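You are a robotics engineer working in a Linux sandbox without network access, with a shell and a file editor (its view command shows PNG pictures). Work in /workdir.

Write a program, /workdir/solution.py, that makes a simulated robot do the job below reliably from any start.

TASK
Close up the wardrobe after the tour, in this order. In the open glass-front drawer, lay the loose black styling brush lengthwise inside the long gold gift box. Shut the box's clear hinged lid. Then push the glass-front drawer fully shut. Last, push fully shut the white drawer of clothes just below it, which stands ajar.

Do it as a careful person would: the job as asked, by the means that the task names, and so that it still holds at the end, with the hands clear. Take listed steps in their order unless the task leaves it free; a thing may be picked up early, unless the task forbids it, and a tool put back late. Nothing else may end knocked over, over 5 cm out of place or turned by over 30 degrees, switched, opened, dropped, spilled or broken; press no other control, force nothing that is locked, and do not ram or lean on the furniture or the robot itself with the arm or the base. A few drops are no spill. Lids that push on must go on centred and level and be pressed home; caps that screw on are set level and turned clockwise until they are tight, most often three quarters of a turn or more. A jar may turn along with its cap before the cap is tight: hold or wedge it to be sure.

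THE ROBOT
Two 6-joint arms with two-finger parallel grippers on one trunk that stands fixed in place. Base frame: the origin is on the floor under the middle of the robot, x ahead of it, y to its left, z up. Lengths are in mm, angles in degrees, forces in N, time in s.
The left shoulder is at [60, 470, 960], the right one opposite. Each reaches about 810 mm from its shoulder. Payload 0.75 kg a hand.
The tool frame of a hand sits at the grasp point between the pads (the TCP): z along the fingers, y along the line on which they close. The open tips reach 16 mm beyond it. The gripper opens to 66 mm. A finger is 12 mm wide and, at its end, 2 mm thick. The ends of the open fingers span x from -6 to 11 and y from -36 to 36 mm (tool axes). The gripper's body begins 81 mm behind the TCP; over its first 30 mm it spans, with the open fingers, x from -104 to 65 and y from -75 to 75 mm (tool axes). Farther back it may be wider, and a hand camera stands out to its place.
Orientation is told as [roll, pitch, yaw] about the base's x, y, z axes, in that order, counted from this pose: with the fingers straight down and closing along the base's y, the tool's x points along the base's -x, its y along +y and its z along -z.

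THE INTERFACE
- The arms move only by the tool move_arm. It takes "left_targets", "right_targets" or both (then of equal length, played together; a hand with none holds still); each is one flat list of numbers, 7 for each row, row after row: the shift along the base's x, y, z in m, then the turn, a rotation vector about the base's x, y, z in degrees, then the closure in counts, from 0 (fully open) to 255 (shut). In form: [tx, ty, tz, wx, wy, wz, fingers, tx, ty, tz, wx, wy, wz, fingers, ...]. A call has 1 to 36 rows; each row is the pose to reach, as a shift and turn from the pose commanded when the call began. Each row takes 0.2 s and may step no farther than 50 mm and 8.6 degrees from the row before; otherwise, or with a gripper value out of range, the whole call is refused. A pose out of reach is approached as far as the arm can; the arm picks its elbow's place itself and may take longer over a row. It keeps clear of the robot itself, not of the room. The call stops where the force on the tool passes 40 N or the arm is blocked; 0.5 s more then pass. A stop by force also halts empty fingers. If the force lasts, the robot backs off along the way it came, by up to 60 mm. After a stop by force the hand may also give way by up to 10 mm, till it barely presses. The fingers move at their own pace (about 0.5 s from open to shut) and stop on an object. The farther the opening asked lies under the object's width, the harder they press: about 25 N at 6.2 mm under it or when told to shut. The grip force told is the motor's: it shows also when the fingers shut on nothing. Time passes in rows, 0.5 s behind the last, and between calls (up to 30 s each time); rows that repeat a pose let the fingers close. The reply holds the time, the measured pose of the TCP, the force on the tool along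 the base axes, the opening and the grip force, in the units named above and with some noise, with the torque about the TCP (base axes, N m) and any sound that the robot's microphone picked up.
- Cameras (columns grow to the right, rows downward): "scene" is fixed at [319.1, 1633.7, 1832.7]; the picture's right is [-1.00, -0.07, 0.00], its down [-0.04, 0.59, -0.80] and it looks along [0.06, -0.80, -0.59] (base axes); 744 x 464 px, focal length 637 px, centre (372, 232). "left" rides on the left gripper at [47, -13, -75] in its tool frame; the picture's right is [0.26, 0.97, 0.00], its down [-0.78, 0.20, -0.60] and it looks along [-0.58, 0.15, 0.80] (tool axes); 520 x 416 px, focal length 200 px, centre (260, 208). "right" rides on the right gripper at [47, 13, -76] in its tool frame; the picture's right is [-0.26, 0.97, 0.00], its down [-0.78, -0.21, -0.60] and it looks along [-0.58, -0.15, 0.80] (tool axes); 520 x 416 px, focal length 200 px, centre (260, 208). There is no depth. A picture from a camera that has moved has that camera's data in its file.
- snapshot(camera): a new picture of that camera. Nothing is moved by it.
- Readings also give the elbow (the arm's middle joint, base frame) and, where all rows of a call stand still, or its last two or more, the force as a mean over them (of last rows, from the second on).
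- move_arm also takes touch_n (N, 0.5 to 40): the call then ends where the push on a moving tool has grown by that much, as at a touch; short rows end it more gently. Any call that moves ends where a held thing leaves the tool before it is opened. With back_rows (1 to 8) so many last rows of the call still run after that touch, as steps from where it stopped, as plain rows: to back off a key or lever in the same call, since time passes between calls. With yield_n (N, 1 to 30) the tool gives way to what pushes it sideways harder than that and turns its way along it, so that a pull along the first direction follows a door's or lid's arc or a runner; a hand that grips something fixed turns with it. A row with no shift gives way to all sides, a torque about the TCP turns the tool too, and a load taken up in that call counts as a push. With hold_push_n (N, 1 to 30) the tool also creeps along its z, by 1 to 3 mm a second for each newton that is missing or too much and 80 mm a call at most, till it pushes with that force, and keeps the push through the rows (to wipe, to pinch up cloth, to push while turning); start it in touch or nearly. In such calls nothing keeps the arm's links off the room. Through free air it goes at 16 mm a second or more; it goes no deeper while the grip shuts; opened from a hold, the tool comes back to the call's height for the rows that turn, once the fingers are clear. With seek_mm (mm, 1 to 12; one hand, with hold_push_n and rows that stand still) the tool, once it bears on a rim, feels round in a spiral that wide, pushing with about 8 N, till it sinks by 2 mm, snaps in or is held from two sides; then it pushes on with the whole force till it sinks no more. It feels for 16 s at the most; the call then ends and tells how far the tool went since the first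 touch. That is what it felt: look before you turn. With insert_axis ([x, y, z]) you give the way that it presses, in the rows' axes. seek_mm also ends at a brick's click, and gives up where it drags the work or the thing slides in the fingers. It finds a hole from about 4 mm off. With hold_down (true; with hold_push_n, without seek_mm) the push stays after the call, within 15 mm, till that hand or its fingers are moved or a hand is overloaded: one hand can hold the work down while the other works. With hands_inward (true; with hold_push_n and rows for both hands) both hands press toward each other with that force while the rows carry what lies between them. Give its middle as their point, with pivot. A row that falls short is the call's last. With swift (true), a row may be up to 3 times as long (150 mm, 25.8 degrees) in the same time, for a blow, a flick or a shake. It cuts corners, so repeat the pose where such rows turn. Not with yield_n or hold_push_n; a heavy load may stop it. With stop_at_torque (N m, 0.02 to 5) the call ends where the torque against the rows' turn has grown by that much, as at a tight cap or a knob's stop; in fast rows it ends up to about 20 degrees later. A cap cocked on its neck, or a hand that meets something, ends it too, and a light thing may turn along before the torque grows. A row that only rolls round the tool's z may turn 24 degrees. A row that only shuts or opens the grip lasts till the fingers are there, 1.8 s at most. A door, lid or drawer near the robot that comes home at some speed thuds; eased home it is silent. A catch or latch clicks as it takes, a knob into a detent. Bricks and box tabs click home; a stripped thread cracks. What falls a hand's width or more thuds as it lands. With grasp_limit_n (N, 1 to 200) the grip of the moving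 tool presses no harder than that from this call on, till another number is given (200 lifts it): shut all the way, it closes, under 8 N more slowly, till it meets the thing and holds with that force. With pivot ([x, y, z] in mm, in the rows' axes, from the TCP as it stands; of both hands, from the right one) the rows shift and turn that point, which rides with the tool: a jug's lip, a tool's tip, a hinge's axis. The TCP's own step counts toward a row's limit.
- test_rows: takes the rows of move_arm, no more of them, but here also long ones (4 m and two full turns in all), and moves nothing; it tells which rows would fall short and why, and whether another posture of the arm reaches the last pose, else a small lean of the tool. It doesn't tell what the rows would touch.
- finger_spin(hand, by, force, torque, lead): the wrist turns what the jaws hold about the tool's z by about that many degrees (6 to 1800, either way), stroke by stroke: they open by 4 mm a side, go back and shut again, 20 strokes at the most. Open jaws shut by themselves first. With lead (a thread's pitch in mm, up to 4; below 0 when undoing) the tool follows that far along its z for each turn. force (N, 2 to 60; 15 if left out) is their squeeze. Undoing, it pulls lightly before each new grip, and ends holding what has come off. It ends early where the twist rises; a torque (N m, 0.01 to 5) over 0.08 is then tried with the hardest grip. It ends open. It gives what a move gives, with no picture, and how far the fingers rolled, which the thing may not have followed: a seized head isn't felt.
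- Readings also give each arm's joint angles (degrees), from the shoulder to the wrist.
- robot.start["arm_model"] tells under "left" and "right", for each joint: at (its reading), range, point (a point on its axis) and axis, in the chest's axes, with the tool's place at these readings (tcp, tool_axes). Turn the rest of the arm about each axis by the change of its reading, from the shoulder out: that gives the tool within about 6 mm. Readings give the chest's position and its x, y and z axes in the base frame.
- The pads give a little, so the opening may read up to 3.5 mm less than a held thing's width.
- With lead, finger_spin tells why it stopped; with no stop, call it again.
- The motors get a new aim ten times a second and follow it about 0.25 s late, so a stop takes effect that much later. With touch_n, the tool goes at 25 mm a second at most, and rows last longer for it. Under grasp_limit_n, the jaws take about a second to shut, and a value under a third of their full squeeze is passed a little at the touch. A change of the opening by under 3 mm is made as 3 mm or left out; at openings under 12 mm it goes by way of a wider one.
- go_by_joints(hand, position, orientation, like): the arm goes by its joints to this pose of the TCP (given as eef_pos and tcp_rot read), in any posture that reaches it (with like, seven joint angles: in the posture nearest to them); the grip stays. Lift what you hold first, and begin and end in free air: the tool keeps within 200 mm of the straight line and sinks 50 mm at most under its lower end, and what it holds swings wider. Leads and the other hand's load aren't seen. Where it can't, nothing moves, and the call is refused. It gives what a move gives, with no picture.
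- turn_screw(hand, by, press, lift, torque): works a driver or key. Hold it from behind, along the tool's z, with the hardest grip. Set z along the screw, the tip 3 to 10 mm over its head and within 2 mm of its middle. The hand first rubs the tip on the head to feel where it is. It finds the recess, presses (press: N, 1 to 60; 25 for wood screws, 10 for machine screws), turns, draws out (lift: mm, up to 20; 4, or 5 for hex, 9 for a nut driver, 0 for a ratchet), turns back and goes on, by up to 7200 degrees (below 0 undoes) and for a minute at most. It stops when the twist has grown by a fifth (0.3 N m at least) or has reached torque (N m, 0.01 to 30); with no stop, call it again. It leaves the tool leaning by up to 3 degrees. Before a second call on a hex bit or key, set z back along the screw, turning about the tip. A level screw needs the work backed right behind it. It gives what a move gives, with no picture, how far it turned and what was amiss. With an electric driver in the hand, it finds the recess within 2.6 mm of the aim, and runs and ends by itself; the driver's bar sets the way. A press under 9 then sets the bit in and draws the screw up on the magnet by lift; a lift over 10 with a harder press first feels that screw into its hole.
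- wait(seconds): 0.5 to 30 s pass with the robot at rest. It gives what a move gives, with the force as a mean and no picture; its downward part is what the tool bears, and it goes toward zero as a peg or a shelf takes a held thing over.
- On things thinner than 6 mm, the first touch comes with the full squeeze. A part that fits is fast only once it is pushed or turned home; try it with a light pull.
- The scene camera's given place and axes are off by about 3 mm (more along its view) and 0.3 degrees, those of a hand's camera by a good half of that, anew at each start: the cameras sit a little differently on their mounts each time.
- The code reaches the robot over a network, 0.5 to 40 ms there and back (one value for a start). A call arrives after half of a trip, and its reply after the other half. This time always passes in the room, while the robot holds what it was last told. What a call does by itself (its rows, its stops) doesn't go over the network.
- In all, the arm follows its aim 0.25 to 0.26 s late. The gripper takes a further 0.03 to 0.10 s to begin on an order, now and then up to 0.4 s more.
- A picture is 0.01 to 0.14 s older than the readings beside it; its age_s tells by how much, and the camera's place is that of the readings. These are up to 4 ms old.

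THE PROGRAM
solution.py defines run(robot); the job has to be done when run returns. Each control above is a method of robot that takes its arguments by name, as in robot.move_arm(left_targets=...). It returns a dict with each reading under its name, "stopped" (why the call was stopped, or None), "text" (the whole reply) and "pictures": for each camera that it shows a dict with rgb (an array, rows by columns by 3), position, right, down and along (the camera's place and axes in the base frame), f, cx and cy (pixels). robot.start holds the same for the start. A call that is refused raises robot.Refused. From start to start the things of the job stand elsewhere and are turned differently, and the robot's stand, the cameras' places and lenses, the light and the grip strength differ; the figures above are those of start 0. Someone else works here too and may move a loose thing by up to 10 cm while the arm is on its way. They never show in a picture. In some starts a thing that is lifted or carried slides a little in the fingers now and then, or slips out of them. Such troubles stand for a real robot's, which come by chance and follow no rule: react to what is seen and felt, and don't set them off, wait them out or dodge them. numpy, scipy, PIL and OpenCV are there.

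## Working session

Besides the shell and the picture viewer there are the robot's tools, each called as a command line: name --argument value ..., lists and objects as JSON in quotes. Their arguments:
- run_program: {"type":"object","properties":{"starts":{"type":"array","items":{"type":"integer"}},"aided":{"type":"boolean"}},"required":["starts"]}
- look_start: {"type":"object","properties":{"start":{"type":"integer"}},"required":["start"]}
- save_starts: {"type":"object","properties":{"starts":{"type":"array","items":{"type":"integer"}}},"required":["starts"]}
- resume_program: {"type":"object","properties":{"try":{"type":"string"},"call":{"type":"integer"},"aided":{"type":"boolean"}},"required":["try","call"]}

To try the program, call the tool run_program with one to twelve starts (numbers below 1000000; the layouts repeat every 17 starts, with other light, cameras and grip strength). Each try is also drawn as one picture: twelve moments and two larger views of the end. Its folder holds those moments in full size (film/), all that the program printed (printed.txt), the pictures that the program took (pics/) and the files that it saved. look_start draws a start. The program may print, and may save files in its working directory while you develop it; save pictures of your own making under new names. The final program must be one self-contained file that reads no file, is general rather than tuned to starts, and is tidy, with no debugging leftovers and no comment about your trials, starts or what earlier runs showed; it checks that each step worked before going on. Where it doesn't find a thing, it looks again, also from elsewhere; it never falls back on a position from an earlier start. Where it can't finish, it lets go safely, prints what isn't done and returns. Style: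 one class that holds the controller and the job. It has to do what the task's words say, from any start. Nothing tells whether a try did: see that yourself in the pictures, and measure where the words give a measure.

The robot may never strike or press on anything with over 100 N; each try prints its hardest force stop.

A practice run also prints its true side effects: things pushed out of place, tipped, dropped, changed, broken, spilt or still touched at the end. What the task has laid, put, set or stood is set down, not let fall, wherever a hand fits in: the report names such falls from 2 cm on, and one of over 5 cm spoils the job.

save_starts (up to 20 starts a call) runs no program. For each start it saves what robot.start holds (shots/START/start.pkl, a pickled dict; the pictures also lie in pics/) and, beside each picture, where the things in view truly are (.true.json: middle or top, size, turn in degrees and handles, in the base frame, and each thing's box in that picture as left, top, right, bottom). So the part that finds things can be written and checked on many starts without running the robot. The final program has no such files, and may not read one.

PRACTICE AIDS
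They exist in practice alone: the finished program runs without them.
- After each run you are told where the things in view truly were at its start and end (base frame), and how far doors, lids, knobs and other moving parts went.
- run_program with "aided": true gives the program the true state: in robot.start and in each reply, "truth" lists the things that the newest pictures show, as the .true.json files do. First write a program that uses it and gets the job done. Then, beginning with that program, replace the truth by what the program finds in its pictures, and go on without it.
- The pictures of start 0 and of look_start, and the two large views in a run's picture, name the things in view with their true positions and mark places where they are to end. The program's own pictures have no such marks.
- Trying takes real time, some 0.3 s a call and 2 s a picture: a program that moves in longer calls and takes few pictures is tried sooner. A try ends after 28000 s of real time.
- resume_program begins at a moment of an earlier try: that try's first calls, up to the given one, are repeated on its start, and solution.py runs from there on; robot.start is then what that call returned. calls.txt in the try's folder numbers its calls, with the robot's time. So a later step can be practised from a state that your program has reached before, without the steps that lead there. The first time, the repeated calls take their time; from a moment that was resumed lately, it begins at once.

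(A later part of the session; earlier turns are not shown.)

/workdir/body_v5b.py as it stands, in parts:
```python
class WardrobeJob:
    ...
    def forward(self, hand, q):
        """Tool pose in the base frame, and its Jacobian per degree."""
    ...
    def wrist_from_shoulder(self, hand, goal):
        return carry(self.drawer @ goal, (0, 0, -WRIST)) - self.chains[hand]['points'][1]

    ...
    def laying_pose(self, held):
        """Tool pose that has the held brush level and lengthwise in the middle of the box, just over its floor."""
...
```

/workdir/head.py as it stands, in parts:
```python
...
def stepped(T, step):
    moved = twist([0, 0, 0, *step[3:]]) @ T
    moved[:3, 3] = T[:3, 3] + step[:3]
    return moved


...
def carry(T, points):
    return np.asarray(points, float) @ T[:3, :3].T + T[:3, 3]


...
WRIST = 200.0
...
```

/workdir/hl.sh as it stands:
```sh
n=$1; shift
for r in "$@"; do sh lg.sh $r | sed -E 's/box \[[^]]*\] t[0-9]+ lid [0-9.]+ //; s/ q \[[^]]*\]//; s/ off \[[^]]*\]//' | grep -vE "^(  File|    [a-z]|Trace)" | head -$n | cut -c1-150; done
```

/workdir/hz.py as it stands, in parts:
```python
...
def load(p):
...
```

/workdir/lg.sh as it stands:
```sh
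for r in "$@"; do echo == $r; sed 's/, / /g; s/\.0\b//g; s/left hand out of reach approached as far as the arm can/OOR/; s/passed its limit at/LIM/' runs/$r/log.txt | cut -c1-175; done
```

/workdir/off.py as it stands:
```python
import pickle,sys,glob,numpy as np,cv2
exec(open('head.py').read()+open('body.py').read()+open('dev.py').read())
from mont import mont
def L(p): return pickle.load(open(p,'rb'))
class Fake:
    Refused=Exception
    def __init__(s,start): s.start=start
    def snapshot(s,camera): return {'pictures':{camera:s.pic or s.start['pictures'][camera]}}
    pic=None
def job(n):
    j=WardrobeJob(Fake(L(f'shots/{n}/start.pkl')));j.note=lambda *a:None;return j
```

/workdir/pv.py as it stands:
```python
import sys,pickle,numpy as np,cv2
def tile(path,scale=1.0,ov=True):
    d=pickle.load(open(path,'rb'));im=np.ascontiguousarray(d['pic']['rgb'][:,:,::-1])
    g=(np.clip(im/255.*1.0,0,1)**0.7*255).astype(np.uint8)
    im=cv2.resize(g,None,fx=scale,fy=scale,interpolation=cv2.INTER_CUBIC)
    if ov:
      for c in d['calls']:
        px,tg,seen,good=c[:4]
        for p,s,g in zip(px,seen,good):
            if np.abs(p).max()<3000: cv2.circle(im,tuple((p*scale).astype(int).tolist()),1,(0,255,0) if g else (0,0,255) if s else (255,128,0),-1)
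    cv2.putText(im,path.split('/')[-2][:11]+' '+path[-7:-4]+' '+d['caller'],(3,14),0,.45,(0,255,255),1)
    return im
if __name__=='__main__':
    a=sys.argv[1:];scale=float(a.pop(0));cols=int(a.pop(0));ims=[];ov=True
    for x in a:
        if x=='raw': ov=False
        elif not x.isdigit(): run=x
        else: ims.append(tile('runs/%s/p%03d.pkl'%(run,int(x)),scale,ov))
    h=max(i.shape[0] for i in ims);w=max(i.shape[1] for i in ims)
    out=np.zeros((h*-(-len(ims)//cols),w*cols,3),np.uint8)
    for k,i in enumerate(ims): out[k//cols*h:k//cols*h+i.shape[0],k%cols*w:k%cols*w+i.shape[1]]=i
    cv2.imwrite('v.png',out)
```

run_program --starts '[30,36,201,202,203,204,205,206,207,208,209,210]' --aided true

```text
start 30: the program ran to its end; ended at 137 s after 115 calls; force stops 4, the hardest at 52 N; side effects: none; picture: runs/043_start30/film.png
truly, at the start (base frame, mm): styling brush middle [354.0, 492.0, 705.0], turned 125.0 degrees; gift box middle [313.0, 78.0, 717.0], turned -92.0 degrees; gift box lid middle [376.0, 74.0, 794.0], turned to 110.0 degrees (shut 0.0, open 130.0); glass-front drawer middle [545.0, 403.0, 709.0], slid to 360.0 (shut 0.0, open 420.0); mascara tube middle [320.0, 205.0, 694.0], turned -91.0 degrees; headphones middle [575.0, 56.0, 722.0], turned -92.0 degrees; battery case middle [498.0, 269.0, 728.0], turned -91.0 degrees; microphone case middle [555.0, 613.0, 781.0], turned -88.0 degrees; rolled socks middle [700.0, 447.0, 905.0], turned -91.0 degrees; rolled belt middle [703.0, 266.0, 899.0], turned -92.0 degrees; rolled socks middle [704.0, 557.0, 905.0], turned -98.0 degrees; memory card case middle [433.0, 687.0, 708.0], turned -92.0 degrees
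truly, at the end (base frame, mm): styling brush middle [703.0, 60.0, 725.0], turned 89.0 degrees; gift box middle [698.0, 63.0, 717.0], turned -92.0 degrees; gift box lid middle [697.0, 61.0, 749.0], turned to -0.0 degrees (shut 0.0, open 130.0); glass-front drawer middle [905.0, 389.0, 709.0], slid to 0.0 (shut 0.0, open 420.0); sweater drawer middle [866.0, 391.0, 523.0], slid to 0.0 (shut 0.0, open 420.0); rolled socks middle [700.0, 447.0, 905.0], turned -91.0 degrees; rolled socks middle [704.0, 557.0, 905.0], turned -98.0 degrees; rolled belt middle [703.0, 266.0, 899.0], turned -92.0 degrees; rolled socks middle [708.0, 667.0, 905.0], turned -105.0 degrees; mascara tube middle [680.0, 192.0, 694.0], turned -91.0 degrees; sock drawer middle [866.0, 391.0, 912.0], slid to 0.0 (shut 0.0, open 420.0); memory card case middle [793.0, 674.0, 708.0], turned -92.0 degrees; filter wallet middle [702.0, 770.0, 689.0], turned -92.0 degrees; battery case middle [857.0, 256.0, 728.0], turned -91.0 degrees
truly, parts that move: gift box lid turns from 0 (shut) to 130 (open) degrees: 110 at the start, -0 to 130 on the way, -0 at the end; glass-front drawer slides from 0 (shut) to 420 (open) mm: 360 at the start, -0 to 360 on the way, 0 at the end; sock drawer slides from 0 (shut) to 420 (open) mm: 0 at the start, 0 to 0 on the way, 0 at the end; sweater drawer slides from 0 (shut) to 420 (open) mm: 90 at the start, -0 to 90 on the way, 0 at the end; loungewear drawer slides from 0 (shut) to 420 (open) mm: 0 at the start, 0 to 0 on the way, 0 at the end
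PLAN direct False end -1.0 x -19 tilt -0 lean 0 room 17
PLAN direct True end -1.0 x -16 tilt 25 lean 3 room 14

start 36: the program ran to its end; ended at 189 s after 146 calls; force stops 5, the hardest at 40 N; side effects: none; picture: runs/043_start36/film.png
truly, at the start (base frame, mm): styling brush middle [335.0, 258.0, 705.0], turned 132.0 degrees; gift box middle [356.0, -124.0, 717.0], turned -85.0 degrees; gift box lid middle [419.0, -119.0, 794.0], turned to 110.0 degrees (shut 0.0, open 130.0); glass-front drawer middle [544.0, 228.0, 709.0], slid to 360.0 (shut 0.0, open 420.0); mascara tube middle [346.0, 3.0, 694.0], turned -84.0 degrees; headphones middle [618.0, -112.0, 722.0], turned -85.0 degrees; battery case middle [514.0, 90.0, 728.0], turned -84.0 degrees; rolled socks middle [692.0, 292.0, 905.0], turned -84.0 degrees; rolled belt middle [718.0, 113.0, 899.0], turned -85.0 degrees; microphone case middle [528.0, 437.0, 781.0], turned -81.0 degrees
truly, at the end (base frame, mm): styling brush middle [740.0, -87.0, 725.0], turned -87.0 degrees; gift box middle [736.0, -89.0, 717.0], turned -86.0 degrees; gift box lid middle [735.0, -90.0, 749.0], turned to -0.0 degrees (shut 0.0, open 130.0); glass-front drawer middle [903.0, 261.0, 709.0], slid to 0.0 (shut 0.0, open 420.0); sweater drawer middle [865.0, 257.0, 523.0], slid to 0.0 (shut 0.0, open 420.0); rolled socks middle [672.0, 511.0, 905.0], turned -98.0 degrees; rolled socks middle [682.0, 401.0, 905.0], turned -91.0 degrees; filter wallet middle [653.0, 613.0, 689.0], turned -85.0 degrees; rolled socks middle [692.0, 292.0, 905.0], turned -84.0 degrees; memory card case middle [756.0, 528.0, 708.0], turned -85.0 degrees; power bank middle [747.0, 665.0, 728.0], turned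 -85.0 degrees; striped top middle [844.0, 464.0, 595.0], its own corners (two of the hem, then the upper outer ends) [[598.0, 681.0, 583.0], [644.0, 192.0, 607.0], [1074.0, 316.0, 586.0], [1042.0, 648.0, 587.0]], the middle of its top edge [1039.0, 481.0, 586.0], 90% lying open; microphone case middle [886.0, 470.0, 781.0], turned -81.0 degrees
truly, parts that move: gift box lid turns from 0 (shut) to 130 (open) degrees: 110 at the start, -0 to 130 on the way, -0 at the end; glass-front drawer slides from 0 (shut) to 420 (open) mm: 360 at the start, -0 to 360 on the way, 0 at the end; sock drawer slides from 0 (shut) to 420 (open) mm: 0 at the start, 0 to 0 on the way, 0 at the end; sweater drawer slides from 0 (shut) to 420 (open) mm: 90 at the start, -0 to 90 on the way, 0 at the end
PLAN direct False end -1.0 x -20 tilt -6 lean 5 room 19
PLAN direct True end 1.0 x -26 tilt 25 lean 6 room 17

start 201: the program ran to its end; ended at 169 s after 143 calls; force stops 5, the hardest at 40 N; side effects: none; picture: runs/043_start201/film.png
truly, at the start (base frame, mm): styling brush middle [337.0, 179.0, 705.0], turned -102.0 degrees; gift box middle [288.0, -149.0, 717.0], turned -89.0 degrees; gift box lid middle [351.0, -150.0, 794.0], turned to 110.0 degrees (shut 0.0, open 130.0); glass-front drawer middle [504.0, 187.0, 709.0], slid to 360.0 (shut 0.0, open 420.0); sweater drawer middle [736.0, 189.0, 523.0], slid to 90.0 (shut 0.0, open 420.0); battery case middle [463.0, 51.0, 728.0], turned -88.0 degrees; mascara tube middle [289.0, -21.0, 694.0], turned -88.0 degrees; rolled belt middle [668.0, 58.0, 899.0], turned -89.0 degrees; rolled socks middle [657.0, 238.0, 905.0], turned -88.0 degrees; headphones middle [550.0, -158.0, 722.0],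 turned -89.0 degrees; microphone case middle [505.0, 397.0, 781.0], turned -85.0 degrees; rolled socks middle [656.0, 348.0, 905.0], turned -95.0 degrees; camera middle [628.0, 88.0, 730.0], turned -79.0 degrees; memory card case middle [379.0, 465.0, 708.0], turned -89.0 degrees
truly, at the end (base frame, mm): styling brush middle [677.0, -143.0, 725.0], turned -90.0 degrees; gift box middle [672.0, -143.0, 717.0], turned -90.0 degrees; gift box lid middle [671.0, -145.0, 749.0], turned to -0.0 degrees (shut 0.0, open 130.0); glass-front drawer middle [864.0, 190.0, 709.0], slid to -0.0 (shut 0.0, open 420.0); sweater drawer middle [826.0, 190.0, 523.0], slid to 0.0 (shut 0.0, open 420.0); rolled socks middle [655.0, 458.0, 905.0], turned -102.0 degrees; rolled socks middle [654.0, 568.0, 905.0], turned -109.0 degrees; rolled socks middle [656.0, 348.0, 905.0], turned -95.0 degrees; filter wallet middle [644.0, 561.0, 689.0], turned -89.0 degrees; rolled socks middle [657.0, 238.0, 905.0], turned -88.0 degrees; memory card case middle [739.0, 469.0, 708.0], turned -89.0 degrees; power bank middle [742.0, 606.0, 728.0], turned -89.0 degrees; striped top middle [822.0, 397.0, 595.0], its own corners (two of the hem, then the upper outer ends) [[594.0, 634.0, 583.0], [601.0, 143.0, 607.0], [1040.0, 232.0, 586.0], [1035.0, 564.0, 586.0]], the middle of its top edge [1018.0, 398.0, 586.0], 90% lying open; microphone case middle [865.0, 400.0, 781.0], turned -85.0 degrees
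truly, parts that move: gift box lid turns from 0 (shut) to 130 (open) degrees: 110 at the start, -0 to 130 on the way, -0 at the end; glass-front drawer slides from 0 (shut) to 420 (open) mm: 360 at the start, -0 to 360 on the way, -0 at the end; sweater drawer slides from 0 (shut) to 420 (open) mm: 90 at the start, -0 to 90 on the way, 0 at the end; sock drawer slides from 0 (shut) to 420 (open) mm: 0 at the start, 0 to 0 on the way, 0 at the end
PLAN direct False end 1.0 x -23 tilt -0 lean -10 room 18
PLAN direct True end 1.0 x -26 tilt 30 lean 3 room 13

start 202: the program ran to its end; ended at 151 s after 121 calls; force stops 5, the hardest at 40 N; side effects: none; picture: runs/043_start202/film.png
truly, at the start (base frame, mm): styling brush middle [324.0, 340.0, 705.0], turned -87.0 degrees; gift box middle [341.0, -52.0, 717.0], turned -85.0 degrees; gift box lid middle [405.0, -48.0, 794.0], turned to 110.0 degrees (shut 0.0, open 130.0); glass-front drawer middle [529.0, 300.0, 709.0], slid to 360.0 (shut 0.0, open 420.0); mascara tube middle [332.0, 75.0, 694.0], turned -84.0 degrees; headphones middle [604.0, -39.0, 722.0], turned -85.0 degrees; battery case middle [499.0, 162.0, 728.0], turned -84.0 degrees; microphone case middle [512.0, 510.0, 781.0], turned -81.0 degrees
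truly, at the end (base frame, mm): styling brush middle [720.0, -13.0, 725.0], turned -89.0 degrees; gift box middle [714.0, -14.0, 717.0], turned -87.0 degrees; gift box lid middle [714.0, -15.0, 749.0], turned to -0.0 degrees (shut 0.0, open 130.0); glass-front drawer middle [887.0, 334.0, 709.0], slid to 0.0 (shut 0.0, open 420.0); sweater drawer middle [849.0, 330.0, 523.0], slid to 0.0 (shut 0.0, open 420.0); filter wallet middle [637.0, 685.0, 689.0], turned -85.0 degrees; rolled socks middle [776.0, 484.0, 905.0], turned -63.0 degrees; rolled leggings middle [659.0, 428.0, 605.0], turned -83.0 degrees; memory card case middle [739.0, 601.0, 708.0], turned -85.0 degrees; rolled socks middle [786.0, 375.0, 905.0], turned -56.0 degrees; power bank middle [730.0, 738.0, 728.0], turned -85.0 degrees; striped top middle [828.0, 537.0, 595.0], its own corners (two of the hem, then the upper outer ends) [[581.0, 753.0, 582.0], [629.0, 264.0, 607.0], [1059.0, 390.0, 586.0], [1026.0, 722.0, 586.0]], the middle of its top edge [1023.0, 554.0, 586.0], 90% lying open; microphone case middle [870.0, 543.0, 781.0], turned -81.0 degrees; sock drawer middle [849.0, 330.0, 912.0], slid to 0.0 (shut 0.0, open 420.0)
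truly, parts that move: gift box lid turns from 0 (shut) to 130 (open) degrees: 110 at the start, -0 to 130 on the way, -0 at the end; glass-front drawer slides from 0 (shut) to 420 (open) mm: 360 at the start, -0 to 360 on the way, 0 at the end; sock drawer slides from 0 (shut) to 420 (open) mm: 0 at the start, 0 to 0 on the way, 0 at the end; sweater drawer slides from 0 (shut) to 420 (open) mm: 90 at the start, -0 to 90 on the way, 0 at the end; loungewear drawer slides from 0 (shut) to 420 (open) mm: 0 at the start, 0 to 0 on the way, 0 at the end
PLAN direct True end 1.0 x -26 tilt 25 lean 9 room 17

start 203: the program ran to its end; ended at 166 s after 116 calls; force stops 4, the hardest at 40 N; side effects: none; picture: runs/043_start203/film.png
truly, at the start (base frame, mm): styling brush middle [367.0, 327.0, 705.0], turned -108.0 degrees; gift box middle [373.0, -63.0, 717.0], turned -84.0 degrees; gift box lid middle [436.0, -58.0, 794.0], turned to 110.0 degrees (shut 0.0, open 130.0); glass-front drawer middle [558.0, 291.0, 709.0], slid to 360.0 (shut 0.0, open 420.0); mascara tube middle [363.0, 64.0, 694.0], turned -83.0 degrees; rolled socks middle [705.0, 356.0, 905.0], turned -83.0 degrees; rolled socks middle [694.0, 466.0, 905.0], turned -90.0 degrees; microphone case middle [539.0, 500.0, 781.0], turned -80.0 degrees; rolled belt middle [733.0, 178.0, 899.0], turned -84.0 degrees; battery case middle [530.0, 153.0, 728.0], turned -83.0 degrees; headphones middle [635.0, -48.0, 722.0], turned -84.0 degrees; rolled socks middle [683.0, 575.0, 905.0], turned -97.0 degrees; memory card case middle [408.0, 557.0, 708.0], turned -84.0 degrees; rolled socks middle [814.0, 368.0, 905.0], turned -55.0 degrees; ring light case middle [608.0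, 512.0, 723.0], turned -84.0 degrees; camera middle [690.0, 204.0, 730.0], turned -74.0 degrees
truly, at the end (base frame, mm): styling brush middle [751.0, -20.0, 725.0], turned -85.0 degrees; gift box middle [752.0, -21.0, 717.0], turned -86.0 degrees; gift box lid middle [751.0, -22.0, 749.0], turned to -0.0 degrees (shut 0.0, open 130.0); glass-front drawer middle [916.0, 328.0, 709.0], slid to 0.0 (shut 0.0, open 420.0); sweater drawer middle [878.0, 324.0, 523.0], slid to 0.0 (shut 0.0, open 420.0); rolled socks middle [683.0, 575.0, 905.0], turned -97.0 degrees; rolled socks middle [694.0, 466.0, 905.0], turned -90.0 degrees; rolled socks middle [705.0, 356.0, 905.0], turned -83.0 degrees; filter wallet middle [663.0, 677.0, 689.0], turned -84.0 degrees; rolled socks middle [803.0, 477.0, 905.0], turned -62.0 degrees; rolled socks middle [814.0, 368.0, 905.0], turned -55.0 degrees; power bank middle [756.0, 731.0, 728.0], turned -84.0 degrees; rolled belt middle [733.0, 178.0, 899.0], turned -84.0 degrees; striped top middle [855.0, 530.0, 595.0], its own corners (two of the hem, then the upper outer ends) [[606.0, 745.0, 583.0], [658.0, 256.0, 607.0], [1087.0, 385.0, 586.0], [1052.0, 716.0, 587.0]], the middle of its top edge [1050.0, 549.0, 586.0], 90% lying open; microphone case middle [897.0, 537.0, 781.0], turned -80.0 degrees; sock drawer middle [878.0, 324.0, 912.0], slid to 0.0 (shut 0.0, open 420.0)
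truly, parts that move: gift box lid turns from 0 (shut) to 130 (open) degrees: 110 at the start, -0 to 130 on the way, -0 at the end; glass-front drawer slides from 0 (shut) to 420 (open) mm: 360 at the start, -0 to 360 on the way, 0 at the end; sock drawer slides from 0 (shut) to 420 (open) mm: 0 at the start, 0 to 0 on the way, 0 at the end; sweater drawer slides from 0 (shut) to 420 (open) mm: 90 at the start, -0 to 90 on the way, 0 at the end; loungewear drawer slides from 0 (shut) to 420 (open) mm: 0 at the start, 0 to 0 on the way, 0 at the end
PLAN direct True end 1.0 x -26 tilt 25 lean -9 room 17

start 204: the program ran to its end; ended at 131 s after 114 calls; force stops 4, the hardest at 41 N; side effects: none; picture: runs/043_start204/film.png
truly, at the start (base frame, mm): styling brush middle [409.0, 519.0, 705.0], turned -105.0 degrees; gift box middle [347.0, 149.0, 717.0], turned -95.0 degrees; gift box lid middle [410.0, 142.0, 794.0], turned to 110.0 degrees (shut 0.0, open 130.0); glass-front drawer middle [596.0, 461.0, 709.0], slid to 360.0 (shut 0.0, open 420.0); sweater drawer middle [827.0, 440.0, 523.0], slid to 90.0 (shut 0.0, open 420.0); battery case middle [542.0, 331.0, 728.0], turned -94.0 degrees; mascara tube middle [361.0, 276.0, 694.0], turned -94.0 degrees; microphone case middle [618.0, 670.0, 781.0], turned -91.0 degrees; headphones middle [607.0, 114.0, 722.0], turned -95.0 degrees
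truly, at the end (base frame, mm): styling brush middle [738.0, 110.0, 725.0], turned -96.0 degrees; gift box middle [730.0, 110.0, 717.0], turned -97.0 degrees; gift box lid middle [729.0, 109.0, 749.0], turned to -0.0 degrees (shut 0.0, open 130.0); glass-front drawer middle [954.0, 428.0, 709.0], slid to -0.0 (shut 0.0, open 420.0); sweater drawer middle [916.0, 432.0, 523.0], slid to 0.0 (shut 0.0, open 420.0); mascara tube middle [719.0, 243.0, 694.0], turned -94.0 degrees; sock drawer middle [916.0, 432.0, 912.0], slid to 0.0 (shut 0.0, open 420.0); battery case middle [900.0, 298.0, 728.0], turned -94.0 degrees; patterned scarf middle [802.0, 205.0, 613.0], its own corners (two of the hem, then the upper outer ends) [[700.0, 352.0, 628.0], [668.0, 80.0, 627.0], [917.0, 46.0, 610.0], [947.0, 306.0, 603.0]], the middle of its top edge [921.0, 165.0, 609.0], 33% lying open; shoe wax lid middle [671.0, -510.0, 867.0], turned -95.0 degrees; tin of shoe wax middle [671.0, -510.0, 860.0], turned -95.0 degrees
truly, parts that move: gift box lid turns from 0 (shut) to 130 (open) degrees: 110 at the start, -0 to 130 on the way, -0 at the end; glass-front drawer slides from 0 (shut) to 420 (open) mm: 360 at the start, -0 to 360.1 on the way, -0 at the end; sweater drawer slides from 0 (shut) to 420 (open) mm: 90 at the start, -0 to 90 on the way, 0 at the end; sock drawer slides from 0 (shut) to 420 (open) mm: 0 at the start, 0 to 0 on the way, 0 at the end; loungewear drawer slides from 0 (shut) to 420 (open) mm: 0 at the start, 0 to 0 on the way, 0 at the end
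PLAN direct True end 1.0 x -26 tilt 30 lean -0 room 16

start 205: the program ran to its end; ended at 138 s after 105 calls; force stops 4, the hardest at 48 N; side effects: none; picture: runs/043_start205/film.png
truly, at the start (base frame, mm): styling brush middle [316.0, 295.0, 705.0], turned -104.0 degrees; gift box middle [340.0, -89.0, 717.0], turned -85.0 degrees; gift box lid middle [403.0, -84.0, 794.0], turned to 110.0 degrees (shut 0.0, open 130.0); glass-front drawer middle [529.0, 263.0, 709.0], slid to 360.0 (shut 0.0, open 420.0); mascara tube middle [331.0, 39.0, 694.0], turned -84.0 degrees; microphone case middle [513.0, 473.0, 781.0], turned -81.0 degrees; headphones middle [602.0, -76.0, 722.0], turned -85.0 degrees; battery case middle [499.0, 125.0, 728.0], turned -84.0 degrees; memory card case middle [382.0, 531.0, 708.0], turned -85.0 degrees; ring light case middle [582.0, 484.0, 723.0], turned -85.0 degrees; rolled socks middle [786.0, 337.0, 905.0], turned -56.0 degrees; rolled socks middle [776.0, 447.0, 905.0], turned -63.0 degrees
truly, at the end (base frame, mm): styling brush middle [723.0, -51.0, 725.0], turned -86.0 degrees; gift box middle [720.0, -50.0, 717.0], turned -87.0 degrees; gift box lid middle [719.0, -52.0, 749.0], turned to -0.0 degrees (shut 0.0, open 130.0); glass-front drawer middle [887.0, 296.0, 709.0], slid to 0.0 (shut 0.0, open 420.0); sweater drawer middle [849.0, 292.0, 523.0], slid to 0.0 (shut 0.0, open 420.0); filter wallet middle [638.0, 648.0, 689.0], turned -85.0 degrees; rolled socks middle [766.0, 556.0, 905.0], turned -70.0 degrees; rolled socks middle [776.0, 447.0, 905.0], turned -63.0 degrees; memory card case middle [740.0, 564.0, 708.0], turned -85.0 degrees; rolled socks middle [756.0,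 666.0, 905.0], turned -77.0 degrees; rolled socks middle [786.0, 337.0, 905.0], turned -56.0 degrees; power bank middle [732.0, 700.0, 728.0], turned -85.0 degrees; striped top middle [829.0, 499.0, 595.0], its own corners (two of the hem, then the upper outer ends) [[582.0, 717.0, 583.0], [629.0, 227.0, 607.0], [1059.0, 352.0, 586.0], [1027.0, 683.0, 586.0]], the middle of its top edge [1024.0, 516.0, 586.0], 90% lying open; microphone case middle [871.0, 505.0, 781.0], turned -81.0 degrees; sock drawer middle [849.0, 292.0, 912.0], slid to 0.0 (shut 0.0, open 420.0)
truly, parts that move: gift box lid turns from 0 (shut) to 130 (open) degrees: 110 at the start, -0 to 130 on the way, -0 at the end; glass-front drawer slides from 0 (shut) to 420 (open) mm: 360 at the start, -0 to 360 on the way, 0 at the end; sock drawer slides from 0 (shut) to 420 (open) mm: 0 at the start, 0 to 0 on the way, 0 at the end; sweater drawer slides from 0 (shut) to 420 (open) mm: 90 at the start, -0 to 90 on the way, 0 at the end; loungewear drawer slides from 0 (shut) to 420 (open) mm: 0 at the start, 0 to 0 on the way, 0 at the end
PLAN direct True end 1.0 x -26 tilt 30 lean 3 room 16

start 206: the program ran to its end; ended at 200 s after 158 calls; force stops 4, the hardest at 43 N; side effects: none; picture: runs/043_start206/film.png
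truly, at the start (base frame, mm): styling brush middle [335.0, 258.0, 705.0], turned 132.0 degrees; gift box middle [356.0, -124.0, 717.0], turned -85.0 degrees; gift box lid middle [419.0, -119.0, 794.0], turned to 110.0 degrees (shut 0.0, open 130.0); glass-front drawer middle [544.0, 228.0, 709.0], slid to 360.0 (shut 0.0, open 420.0); sweater drawer middle [775.0, 249.0, 523.0], slid to 90.0 (shut 0.0, open 420.0); mascara tube middle [346.0, 3.0, 694.0], turned -84.0 degrees; microphone case middle [528.0, 437.0, 781.0], turned -81.0 degrees; battery case middle [514.0, 90.0, 728.0], turned -84.0 degrees; headphones middle [618.0, -112.0, 722.0], turned -85.0 degrees; memory card case middle [397.0, 496.0, 708.0], turned -85.0 degrees; ring light case middle [597.0, 449.0, 723.0], turned -85.0 degrees; camera middle [675.0, 140.0, 730.0], turned -75.0 degrees
truly, at the end (base frame, mm): styling brush middle [738.0, -89.0, 725.0], turned -87.0 degrees; gift box middle [743.0, -89.0, 717.0], turned -85.0 degrees; gift box lid middle [742.0, -90.0, 749.0], turned to -0.0 degrees (shut 0.0, open 130.0); glass-front drawer middle [903.0, 261.0, 709.0], slid to 0.0 (shut 0.0, open 420.0); sweater drawer middle [865.0, 257.0, 523.0], slid to 0.0 (shut 0.0, open 420.0); filter wallet middle [653.0, 613.0, 689.0], turned -85.0 degrees; memory card case middle [756.0, 528.0, 708.0], turned -85.0 degrees; power bank middle [747.0, 665.0, 728.0], turned -85.0 degrees; striped top middle [844.0, 464.0, 595.0], its own corners (two of the hem, then the upper outer ends) [[597.0, 681.0, 583.0], [644.0, 192.0, 607.0], [1074.0, 316.0, 586.0], [1043.0, 648.0, 587.0]], the middle of its top edge [1039.0, 481.0, 586.0], 90% lying open; microphone case middle [886.0, 470.0,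 781.0], turned -81.0 degrees
truly, parts that move: gift box lid turns from 0 (shut) to 130 (open) degrees: 110 at the start, -0 to 130 on the way, -0 at the end; glass-front drawer slides from 0 (shut) to 420 (open) mm: 360 at the start, -0 to 360 on the way, 0 at the end; sweater drawer slides from 0 (shut) to 420 (open) mm: 90 at the start, -0 to 90 on the way, 0 at the end; sock drawer slides from 0 (shut) to 420 (open) mm: 0 at the start, 0 to 0 on the way, 0 at the end
PLAN direct False end -1.0 x -20 tilt -6 lean 10 room 20
PLAN direct False end -1.0 x -18 tilt 12 lean 5 room 11
PLAN direct True end 1.0 x -26 tilt 30 lean -9 room 15

start 207: the program ran to its end; ended at 329 s after 284 calls; force stops 28, the hardest at 41 N; side effects: none; picture: runs/043_start207/film.png
truly, at the start (base frame, mm): styling brush middle [359.0, 314.0, 705.0], turned 109.0 degrees; gift box middle [322.0, -130.0, 717.0], turned -88.0 degrees; gift box lid middle [385.0, -129.0, 794.0], turned to 110.0 degrees (shut 0.0, open 130.0); glass-front drawer middle [528.0, 212.0, 709.0], slid to 360.0 (shut 0.0, open 420.0); mascara tube middle [319.0, -2.0, 694.0], turned -87.0 degrees; battery case middle [491.0, 76.0, 728.0], turned -87.0 degrees; headphones middle [585.0, -131.0, 722.0], turned -88.0 degrees; microphone case middle [522.0, 422.0, 781.0], turned -84.0 degrees
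truly, at the end (base frame, mm): styling brush middle [704.0, -115.0, 725.0], turned 93.0 degrees; gift box middle [700.0, -115.0, 717.0], turned -87.0 degrees; gift box lid middle [700.0, -116.0, 749.0], turned to -0.0 degrees (shut 0.0, open 130.0); glass-front drawer middle [887.0, 227.0, 709.0], slid to 0.0 (shut 0.0, open 420.0); sweater drawer middle [849.0, 225.0, 523.0], slid to 0.0 (shut 0.0, open 420.0); filter wallet middle [656.0, 591.0, 689.0], turned -88.0 degrees; power bank middle [752.0, 639.0, 728.0], turned -88.0 degrees; striped top middle [839.0, 433.0, 595.0], its own corners (two of the hem, then the upper outer ends) [[604.0, 662.0, 583.0], [626.0, 171.0, 607.0], [1062.0, 274.0, 586.0], [1047.0, 607.0, 586.0]], the middle of its top edge [1035.0, 440.0, 586.0], 90% lying open; microphone case middle [882.0, 437.0, 781.0], turned -84.0 degrees
truly, parts that move: gift box lid turns from 0 (shut) to 130 (open) degrees: 110 at the start, -0 to 130 on the way, -0 at the end; glass-front drawer slides from 0 (shut) to 420 (open) mm: 360 at the start, -0 to 360 on the way, 0 at the end; sock drawer slides from 0 (shut) to 420 (open) mm: 0 at the start, 0 to 0 on the way, 0 at the end; sweater drawer slides from 0 (shut) to 420 (open) mm: 90 at the start, -0 to 90 on the way, 0 at the end
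PLAN direct False end -1.0 x -16 tilt 24 lean -0 room 13
PLAN direct True end 1.0 x -26 tilt 25 lean 6 room 21
PLAN direct True end 1.0 x -26 tilt 25 lean -0 room 20
PLAN direct True end -1.0 x -15 tilt 35 lean -6 room 19
PLAN direct True end -1.0 x -15 tilt 35 lean -0 room 21

start 208: the program ran to its end; ended at 231 s after 183 calls; force stops 24, the hardest at 44 N; side effects: none; picture: runs/043_start208/film.png
truly, at the start (base frame, mm): styling brush middle [372.0, 362.0, 705.0], turned -79.0 degrees; gift box middle [315.0, -35.0, 717.0], turned -94.0 degrees; gift box lid middle [378.0, -40.0, 794.0], turned to 110.0 degrees (shut 0.0, open 130.0); glass-front drawer middle [556.0, 284.0, 709.0], slid to 360.0 (shut 0.0, open 420.0); battery case middle [505.0, 152.0, 728.0], turned -93.0 degrees; mascara tube middle [326.0, 92.0, 694.0], turned -93.0 degrees; rolled socks middle [712.0, 324.0, 905.0], turned -93.0 degrees; rolled belt middle [710.0, 143.0, 899.0], turned -94.0 degrees; headphones middle [576.0, -63.0, 722.0], turned -94.0 degrees; microphone case middle [572.0, 493.0, 781.0], turned -90.0 degrees; rolled socks middle [719.0, 433.0, 905.0], turned -100.0 degrees
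truly, at the end (base frame, mm): styling brush middle [697.0, -59.0, 725.0], turned 87.0 degrees; gift box middle [697.0, -58.0, 717.0], turned -94.0 degrees; gift box lid middle [696.0, -59.0, 749.0], turned to -0.0 degrees (shut 0.0, open 130.0); glass-front drawer middle [915.0, 260.0, 709.0], slid to 0.0 (shut 0.0, open 420.0); sweater drawer middle [877.0, 263.0, 523.0], slid to 0.0 (shut 0.0, open 420.0); rolled socks middle [719.0, 433.0, 905.0], turned -100.0 degrees; rolled socks middle [726.0, 543.0, 905.0], turned -107.0 degrees; rolled socks middle [712.0, 324.0, 905.0], turned -93.0 degrees; rolled socks middle [829.0, 426.0, 905.0], turned -72.0 degrees; filter wallet middle [723.0, 647.0, 689.0], turned -94.0 degrees; rolled socks middle [821.0, 317.0, 905.0], turned -65.0 degrees; memory card case middle [811.0, 548.0, 708.0], turned -94.0 degrees; rolled belt middle [710.0, 143.0, 899.0], turned -94.0 degrees; power bank middle [824.0, 684.0, 728.0], turned -94.0 degrees; sock drawer middle [877.0, 263.0, 912.0], slid to 0.0 (shut 0.0, open 420.0); striped top middle [889.0, 470.0, 595.0], its own corners (two of the hem, then the upper outer ends) [[679.0, 723.0, 583.0], [649.0, 233.0, 607.0], [1094.0, 289.0, 586.0], [1113.0, 621.0, 586.0]], the middle of its top edge [1084.0, 457.0, 586.0], 90% lying open
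truly, parts that move: gift box lid turns from 0 (shut) to 130 (open) degrees: 110 at the start, -0 to 130 on the way, -0 at the end; glass-front drawer slides from 0 (shut) to 420 (open) mm: 360 at the start, -0 to 360 on the way, 0 at the end; sock drawer slides from 0 (shut) to 420 (open) mm: 0 at the start, 0 to 0 on the way, 0 at the end; sweater drawer slides from 0 (shut) to 420 (open) mm: 90 at the start, -0 to 90 on the way, 0 at the end; loungewear drawer slides from 0 (shut) to 420 (open) mm: 0 at the start, 0 to 0 on the way, 0 at the end
PLAN direct True end -1.0 x -16 tilt 25 lean -3 room 18

start 209: the program ran to its end; ended at 176 s after 152 calls; force stops 10, the hardest at 40 N; side effects: none; picture: runs/043_start209/film.png
truly, at the start (base frame, mm): styling brush middle [375.0, 210.0, 705.0], turned -89.0 degrees; gift box middle [329.0, -141.0, 717.0], turned -87.0 degrees; gift box lid middle [392.0, -139.0, 794.0], turned to 110.0 degrees (shut 0.0, open 130.0); glass-front drawer middle [533.0, 203.0, 709.0], slid to 360.0 (shut 0.0, open 420.0); mascara tube middle [325.0, -13.0, 694.0], turned -86.0 degrees; battery case middle [497.0, 66.0, 728.0], turned -86.0 degrees; headphones middle [591.0, -140.0, 722.0], turned -87.0 degrees; microphone case middle [526.0, 413.0, 781.0], turned -83.0 degrees
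truly, at the end (base frame, mm): styling brush middle [721.0, -121.0, 725.0], turned -87.0 degrees; gift box middle [720.0, -122.0, 717.0], turned -87.0 degrees; gift box lid middle [719.0, -123.0, 749.0], turned to -0.0 degrees (shut 0.0, open 130.0); glass-front drawer middle [892.0, 219.0, 709.0], slid to 0.0 (shut 0.0, open 420.0); sweater drawer middle [854.0, 217.0, 523.0], slid to 0.0 (shut 0.0, open 420.0); filter wallet middle [659.0, 582.0, 689.0], turned -87.0 degrees; memory card case middle [758.0, 493.0, 708.0], turned -87.0 degrees; power bank middle [755.0, 630.0, 728.0], turned -87.0 degrees; striped top middle [843.0, 425.0, 595.0], its own corners (two of the hem, then the upper outer ends) [[606.0, 653.0, 583.0], [631.0, 162.0, 607.0], [1067.0, 267.0, 586.0], [1049.0, 600.0, 587.0]], the middle of its top edge [1038.0, 433.0, 586.0], 90% lying open; microphone case middle [886.0, 429.0, 781.0], turned -83.0 degrees
truly, parts that move: gift box lid turns from 0 (shut) to 130 (open) degrees: 110 at the start, -0 to 130 on the way, -0 at the end; glass-front drawer slides from 0 (shut) to 420 (open) mm: 360 at the start, -0 to 360 on the way, 0 at the end; sock drawer slides from 0 (shut) to 420 (open) mm: 0 at the start, 0 to 0 on the way, 0 at the end; sweater drawer slides from 0 (shut) to 420 (open) mm: 90 at the start, -0 to 90 on the way, 0 at the end
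PLAN direct False end 1.0 x -24 tilt 6 lean -10 room 17
PLAN direct True end 1.0 x -27 tilt 35 lean -3 room 16

start 210: the program ran to its end; ended at 184 s after 138 calls; force stops 4, the hardest at 40 N; side effects: none; picture: runs/043_start210/film.png
truly, at the start (base frame, mm): styling brush middle [353.0, 288.0, 705.0], turned 67.0 degrees; gift box middle [332.0, -125.0, 717.0], turned -88.0 degrees; gift box lid middle [395.0, -123.0, 794.0], turned to 110.0 degrees (shut 0.0, open 130.0); glass-front drawer middle [538.0, 217.0, 709.0], slid to 360.0 (shut 0.0, open 420.0); sweater drawer middle [770.0, 226.0, 523.0], slid to 90.0 (shut 0.0, open 420.0); mascara tube middle [329.0, 3.0, 694.0], turned -87.0 degrees; battery case middle [501.0, 81.0, 728.0], turned -87.0 degrees; headphones middle [594.0, -126.0, 722.0], turned -88.0 degrees; microphone case middle [533.0, 427.0, 781.0], turned -84.0 degrees; memory card case middle [405.0, 492.0, 708.0], turned -88.0 degrees
truly, at the end (base frame, mm): styling brush middle [722.0, -110.0, 725.0], turned -87.0 degrees; gift box middle [719.0, -110.0, 717.0], turned -88.0 degrees; gift box lid middle [719.0, -111.0, 749.0], turned to -0.0 degrees (shut 0.0, open 130.0); glass-front drawer middle [898.0, 231.0, 709.0], slid to 0.0 (shut 0.0, open 420.0); sweater drawer middle [860.0, 229.0, 523.0], slid to 0.0 (shut 0.0, open 420.0); filter wallet middle [668.0, 595.0, 689.0], turned -88.0 degrees; power bank middle [764.0, 643.0, 728.0], turned -88.0 degrees; striped top middle [850.0, 437.0, 595.0], its own corners (two of the hem, then the upper outer ends) [[616.0, 666.0, 582.0], [636.0, 176.0, 607.0], [1073.0, 278.0, 586.0], [1058.0, 610.0, 586.0]], the middle of its top edge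 [1046.0, 444.0, 586.0], 90% lying open; microphone case middle [893.0, 441.0, 781.0], turned -84.0 degrees
truly, parts that move: gift box lid turns from 0 (shut) to 130 (open) degrees: 110 at the start, -0 to 130 on the way, -0 at the end; glass-front drawer slides from 0 (shut) to 420 (open) mm: 360 at the start, -0 to 360 on the way, 0 at the end; sweater drawer slides from 0 (shut) to 420 (open) mm: 90 at the start, -0 to 90 on the way, 0 at the end; sock drawer slides from 0 (shut) to 420 (open) mm: 0 at the start, 0 to 0 on the way, 0 at the end
PLAN direct False end -1.0 x -17 tilt 18 lean -0 room 23
PLAN direct True end 1.0 x -26 tilt 30 lean 3 room 19
```

```bash
cd /workdir && cp body.py body_v5c.py; cp head.py head_v5c.py; sh hl.sh 400 043_start207 | grep -E "PLAN|lifted|released|lay|SEATED|False" | cut -c1-125; sh hl.sh 400 043_start207 | grep -E "push " | awk 'NR%3==0' | cut -c1-100; sh hl.sh 400 043_start208 | grep -E "push " | awk 'NR%3==0'| cut -c1-100
```

```text
PLAN direct False end -1 x -16 tilt 24 lean -0 room 13
  > lifted 53.5 [119.3 102.7 735.6] F [9.8 -2.8 -14.6] w 53.6 brush [115.4 111.5 107.8 724] t1
  > released 60.3 [103.4 83.8 718.9] F [-8.8 1.4 4.4] w 65.7 brush [102.8 95 90.8 705] t0
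PLAN direct True end 1 x -26 tilt 25 lean 6 room 21
  > lifted 80.9 [106.7 75.4 733.2] F [8.3 -8.1 -14.7] w 52.1 brush [98.9 99.2 91.8 723] t1
  > lay failed 109 [93 -302.6 751.5] F [-8.1 16.7 -0.8] w 51.7 brush [95.1 -335 -88.2 742] t15
  > released 119.4 [99.7 6.4 717.4] F [-8.2 3.8 5.3] w 65.7 brush [98.9 -29.9 -90.2 705] t0
SEATED sh 0.12 [[22 -131 -11] [10 67 -18]]
PLAN direct True end 1 x -26 tilt 25 lean -0 room 20
  > lifted 138.6 [90.5 6.9 732.3] F [7.3 -5.8 -13.9] w 52.1 brush [91.1 -25.6 -91.2 721] t1
SEATED sh 0.12 [[18 -130 -14] [21 68 -17]]
PLAN direct True end -1 x -15 tilt 35 lean -6 room 19
SEATED sh 0.00 [[47 -121 -17] [-6 70 -17]]
PLAN direct True end -1 x -15 tilt 35 lean -0 room 21
  > lifted 204 [90.1 -130.1 809.5] F [-0.3 0 -10.7] w 53.2 brush [92.2 -152.8 -87.2 796] t17
  > lay 222.4 [91.1 -336.1 745.1] F [-0.5 2.3 2.6] w 53.2 brush [92.1 -333.9 90.8 730] t7
  > released 223.9 [90.9 -335.9 744.9] F [-1.7 5.2 3.1] w 60 brush [93.1 -333.9 89.8 725] t0
SEATED sh 0.71 [[2 -101 -14] [4 97 -18]]
  > push 260.8 [-3.8 19.1 829.9] F [3.6 -7.2 -0.3] w 0 glass 348.6 low None
  > push 264.9 [27.1 18.6 827.9] F [5.6 -5.7 -0.4] w 0 glass 318.8 low None
  > push 268.7 [50 19.4 824] F [6.4 -7.2 -1.6] w 0 glass 293 low None
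  > push 272.6 [76.8 17.7 820.2] F [7.3 -7.3 -2.7] w 0 glass 264.4 low None
  > push 276.6 [102.2 17.6 818.2] F [7.5 -6.8 -2.4] w 0 glass 239.4 low None
  > push 280.3 [118.9 14 819.6] F [3.9 -2.4 -0.7] w 0 glass 227.9 low None
  > push 284.1 [134 14 815.4] F [6.7 -5.2 -0.2] w 0 glass 209.8 low None
  > push 287.9 [152.8 12.9 813.4] F [6.2 -4.4 -0.3] w 0 glass 191 low None
  > push 292.3 [184.4 13.8 819.2] F [-30.8 5.7 -5.8] w 0 glass 165.1 low None
  > push 309.2 [344.1 281.9 803] F [-3 -0.7 3.4] w 0 glass -0 low 90
  > push 319 [309.7 282.8 609] F [-8.1 -2.3 -3.7] w 0 glass 0 low 34.7
  > push 168.9 [-6.2 -113.9 828.4] F [5.7 -7.8 -1.7] w 0 glass 354.3 low None
  > push 172.1 [7.3 -114.2 824.5] F [6.6 -9.8 -2.9] w 0 glass 335.5 low None
  > push 176 [35.4 -115.1 823.3] F [4.6 -4.7 -1.6] w 0 glass 309.8 low None
  > push 179.7 [54.5 -114.1 820.2] F [2.9 -2.8 -2.3] w 0 glass 289.9 low None
  > push 183.3 [70.6 -114.9 818.3] F [7.9 -6.2 -2.3] w 0 glass 271.8 low None
  > push 187 [90.8 -114.3 815.2] F [7.3 -6.1 -1.6] w 0 glass 250.6 low None
  > push 190.8 [107.4 -114.6 812.7] F [8 -7.9 -2.4] w 0 glass 231.4 low None
  > push 194.8 [133.5 -118.1 817.1] F [-35.4 15.8 1.6] w 0.3 glass 211.9 low None
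  > push 212.3 [341.9 147.1 801.2] F [-1.7 -0.9 2.6] w 0 glass -0 low 90
  > push 221.8 [313.8 147.3 618.5] F [-16 1.6 12.4] w 0 glass 0 low 28.4
```

```bash
cd /workdir && sh hl.sh 400 043_start207 | sed -n '/lifted 80.9/,/lifted 204/p' | cut -c1-135
```

```text
  > lifted 80.9 [106.7 75.4 733.2] F [8.3 -8.1 -14.7] w 52.1 brush [98.9 99.2 91.8 723] t1
 17 held sh 0.84 w 52.1 [0.4 0.7 2 1.8 -0.3 -0.3]
 18 held sh 0.92 w 51.7 [-0.3 0.4 2.1 1.2 -3.8 0.7]
 19 held sh 0.97 w 51.7 [0.1 -0.3 0 -0.1 0.2 -0.3]
 19 l box z792 sc 0.28 gl 0.000 sh 0.87 [92.4 -327.4 -0.2] true [93.1 -333.9 0.8] ends 2
 20 held sh 0.97 w 51.7 [0.2 -0.8 -0.1 0.9 -0.6 -0.2]
 20 l box z768 sc 0.33 gl 0.000 sh 0.83 [92.3 -327.4 -0.2] true [93.1 -333.9 0.8] ends 2
 21 held sh 0.94 w 51.7 [-0.2 -0.1 -0.2 0 -0.6 -0.7]
 21 l box z740 sc 0.26 gl 0.000 sh 0.69 [92.1 -327.3 -0] true [92.1 -333.9 0.8] ends 5
  > lay failed 109 [93 -302.6 751.5] F [-8.1 16.7 -0.8] w 51.7 brush [95.1 -335 -88.2 742] t15
 22 held sh 0.91 w 51.7 [0.1 1 1.1 0.1 0.4 1.1]
  > released 119.4 [99.7 6.4 717.4] F [-8.2 3.8 5.3] w 65.7 brush [98.9 -29.9 -90.2 705] t0
 23 l box z876 sc 0.82 gl 0.080 sh 1.00 [90.7 -325.9 0.8] true [92.1 -333.9 0.8] ends 20
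SEATED sh 0.12 [[22 -131 -11] [10 67 -18]]
 24 l brush z894 sc 0.77 gl 0.077 sh 0.83 [98.4 -25.4 -89.6] true [97.9 -29.9 -90.2] 
PLAN direct True end 1 x -26 tilt 25 lean -0 room 20
 25 l brush z846 sc 0.80 gl 0.038 sh 0.93 [94.9 -20.8 -91.1] true [97.9 -29.9 -90.2] 
 26 l brush z760 sc 0.85 gl 0.000 sh 0.97 [95.3 -20.7 -91] true [97.9 -29.9 -90.2] 
 27 l brush z716 sc 0.74 gl 0.000 sh 0.92 [95.6 -20.7 -91.1] true [97.9 -29.9 -90.2] 
  > before grip 134.2 [94.8 3.6 716.7] F [-5.5 4.2 8] w 65.7 brush [97.9 -29.9 -90.2 705] t0
  > lifted 138.6 [90.5 6.9 732.3] F [7.3 -5.8 -13.9] w 52.1 brush [91.1 -25.6 -91.2 721] t1
 28 held sh 0.93 w 52.1 [-0.2 -2.3 1.7 -0.2 -0.5 -0.6]
 29 held sh 0.93 w 52.1 [0.3 0.8 -0 0.2 -0.3 0.2]
 30 l box z866 sc 0.67 gl 0.072 sh 0.95 [89.9 -322.3 0.4] true [92.1 -333.9 0.8] ends 16
SEATED sh 0.12 [[18 -130 -14] [21 68 -17]]
LIE 0.66 0.76
 31 l brush z890 sc 0.78 gl 0.079 sh 0.79 [88.6 -146.4 -82.8] true [85.2 -151.5 -84.2] z 735 p -17 r -1 tz 729 t17
PLAN direct True end -1 x -15 tilt 35 lean -6 room 19
 32 l brush z868 sc 0.98 gl 0.029 sh 0.91 [84.5 -146.3 -85.1] true [85.2 -151.5 -84.2] z 737 p -20 r 0 tz 729 t17
 33 l brush z787 sc 1.00 gl 0.000 sh 1.00 [85.2 -146 -85.1] true [85.2 -151.5 -84.2] z 737 p -22 r 0 tz 729 t17
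 34 l brush z741 sc 1.00 gl 0.000 sh 1.00 [85.9 -145.7 -85] true [85.2 -151.5 -84.2] z 736 p -22 r 0 tz 729 t17
  > before grip 165.1 [84.1 -127.4 739.3] F [1.8 -4.1 4.3] w 65.7 brush [85.2 -151.5 -84.2 729] t17
 35 l box z872 sc 0.73 gl 0.076 sh 0.92 [90.8 -322.6 -0.1] true [92.1 -333.9 0.8] ends 16
SEATED sh 0.00 [[47 -121 -17] [-6 70 -17]]
LIE 0.61 0.73
 36 l brush z894 sc 0.73 gl 0.079 sh 0.78 [98.1 -148.6 -87.7] true [92.2 -152.8 -88.2] z 739 p -18 r -1 tz 729 t18
PLAN direct True end -1 x -15 tilt 35 lean -0 room 21
 37 l brush z876 sc 0.97 gl 0.026 sh 0.97 [90.2 -147.2 -89] true [92.2 -152.8 -88.2] z 741 p -20 r -0 tz 729 t18
 38 l brush z791 sc 0.99 gl 0.000 sh 1.00 [90.9 -147.1 -88.9] true [92.2 -152.8 -88.2] z 740 p -22 r -0 tz 729 t18
 39 l brush z744 sc 1.00 gl 0.000 sh 1.00 [91.6 -147.4 -88.9] true [92.2 -152.8 -88.2] z 738 p -22 r -0 tz 729 t18
  > before grip 199.2 [91.5 -129.7 742.7] F [-9.6 16.8 4.9] w 66.1 brush [92.2 -152.8 -88.2 729] t18
  > lifted 204 [90.1 -130.1 809.5] F [-0.3 0 -10.7] w 53.2 brush [92.2 -152.8 -87.2 796] t17
```

```bash
cd /workdir && sh lg.sh 043_start207 | sed -n '/^ 19 l box/,/lay failed/p' | grep -v held | cut -c1-175; python pv.py 0.75 4 043_start207 18 20 21 22; grep -n "" runs/043_start207/calls.txt | awk '$2>98 && $2<111' | cut -d: -f2 | tr '\n' ';'
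```

```text
 19 l box z792 sc 0.28 gl 0.000 sh 0.87 [92.4 -327.4 -0.2] true [93.1 -333.9 0.8] off [-5.4 1.2 -4.6 2.3 2.1 2.9] ends 2
 20 l box z768 sc 0.33 gl 0.000 sh 0.83 [92.3 -327.4 -0.2] true [93.1 -333.9 0.8] off [-5.6 1.2 -5.2 2.3 2.2 2.7] ends 2
 21 l box z740 sc 0.26 gl 0.000 sh 0.69 [92.1 -327.3 -0] true [92.1 -333.9 0.8] off [-5.9 1.1 -5.1 2.4 2.5 2.3] ends 5
  > lay failed 109 [93 -302.6 751.5] F [-8.1 16.7 -0.8] w 51.7 q [61 7 46] box [92.1 -333.9 0.8] t0 lid 130 brush [95.1 -335 -88.2 742] t15
75 98.4 s move_arm;76 99.2 s move_arm;77 100.0 s move_arm;78 100.7 s move_arm;79 100.7 s snapshot;80 102.0 s move_arm;81 102.8 s move_arm;82 103.5 s move_arm;83 104.2 s move_arm;84 105.0 s move_arm;85 105.0 s snapshot;86 105.9 s move_arm;87 106.6 s move_arm;88 107.5 s move_arm;89 108.2 s move_arm;90 109.0 s move_arm;91 109.0 s snapshot;92 110.3 s move_arm;
```

View /workdir/v.png

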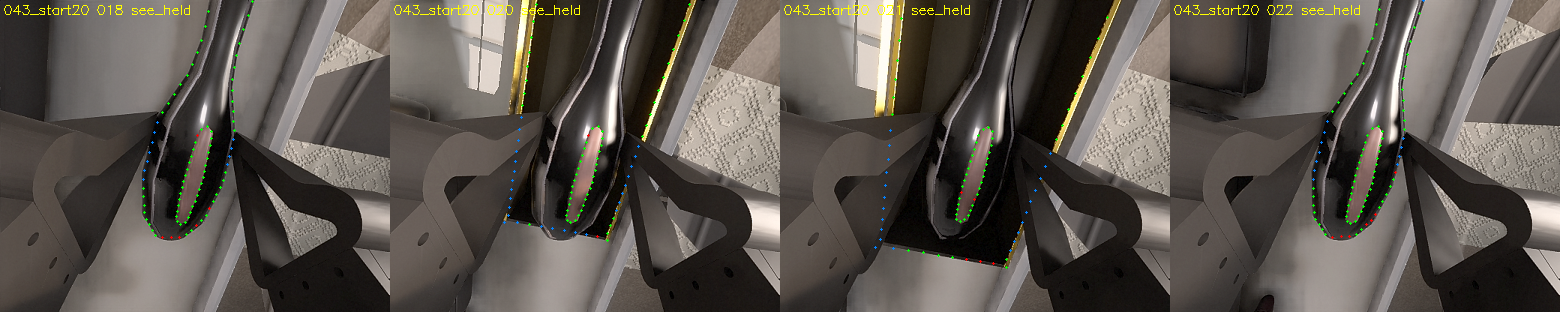

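```bash
cd /workdir && cat > t8.py <<'EOF'
from hz import *
import os
for r in sorted(glob.glob('runs/043_start*')):
    out=[]
    for p in sorted(glob.glob(r+'/p*.pkl')):
        d=L(p)
        if d['caller']!='see_held' or len(d['calls'])<2: continue
        j,d=load(p);g=j.laying_pose(j.held);gr=stepped(g,-j.offset['left'])
        out.append('%.0f/%.0f e%.0f'%(norm(j.wrist_from_shoulder('left',g)),norm(j.wrist_from_shoulder('left',gr)),j.reading['left_joint angles'][3]))
    print(r[-8:],*out)
c=j.chains['left'];print(norm(c['points'][2]-c['points'][1]),norm(c['points'][4]-c['points'][2]),c['limits'][2])
for e in (40,30,20,15,10,5,0): print(e,norm(carry(j.forward('left',np.array([0,50,e,0,60,0.]))[0],(0,0,-WRIST))-c['points'][1]).round(1),end='; ')
EOF
python t8.py
```

```text
start201 550/552 e61 550/553 e60 550/551 e60
start202 509/508 e77 510/509 e77 510/508 e78
start203 532/535 e67 533/535 e68 533/535 e67
start204 388/392 e112 388/390 e111 389/391 e111
start205 521/522 e72 520/521 e73 520/521 e72
start206 557/560 e56 558/560 e57 558/560 e56
start207 573/567 e52 572/567 e52 573/568 e52 565/566 e54 564/566 e54 564/565 e54
start208 520/522 e72 519/519 e74 518/516 e74
start209 552/550 e61 551/546 e64 550/546 e63
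start210 563/565 e54 564/565 e54 565/566 e53
_start30 419/421 e103 417/419 e104 416/417 e104
_start36 550/555 e58 549/553 e60 549/554 e59
305.80277958187366 300.03124837256536 [  2. 178.]
40 586.8; 30 597.6; 20 603.9; 15 605.4; 10 605.7; 5 604.8; 0 602.8; 
```

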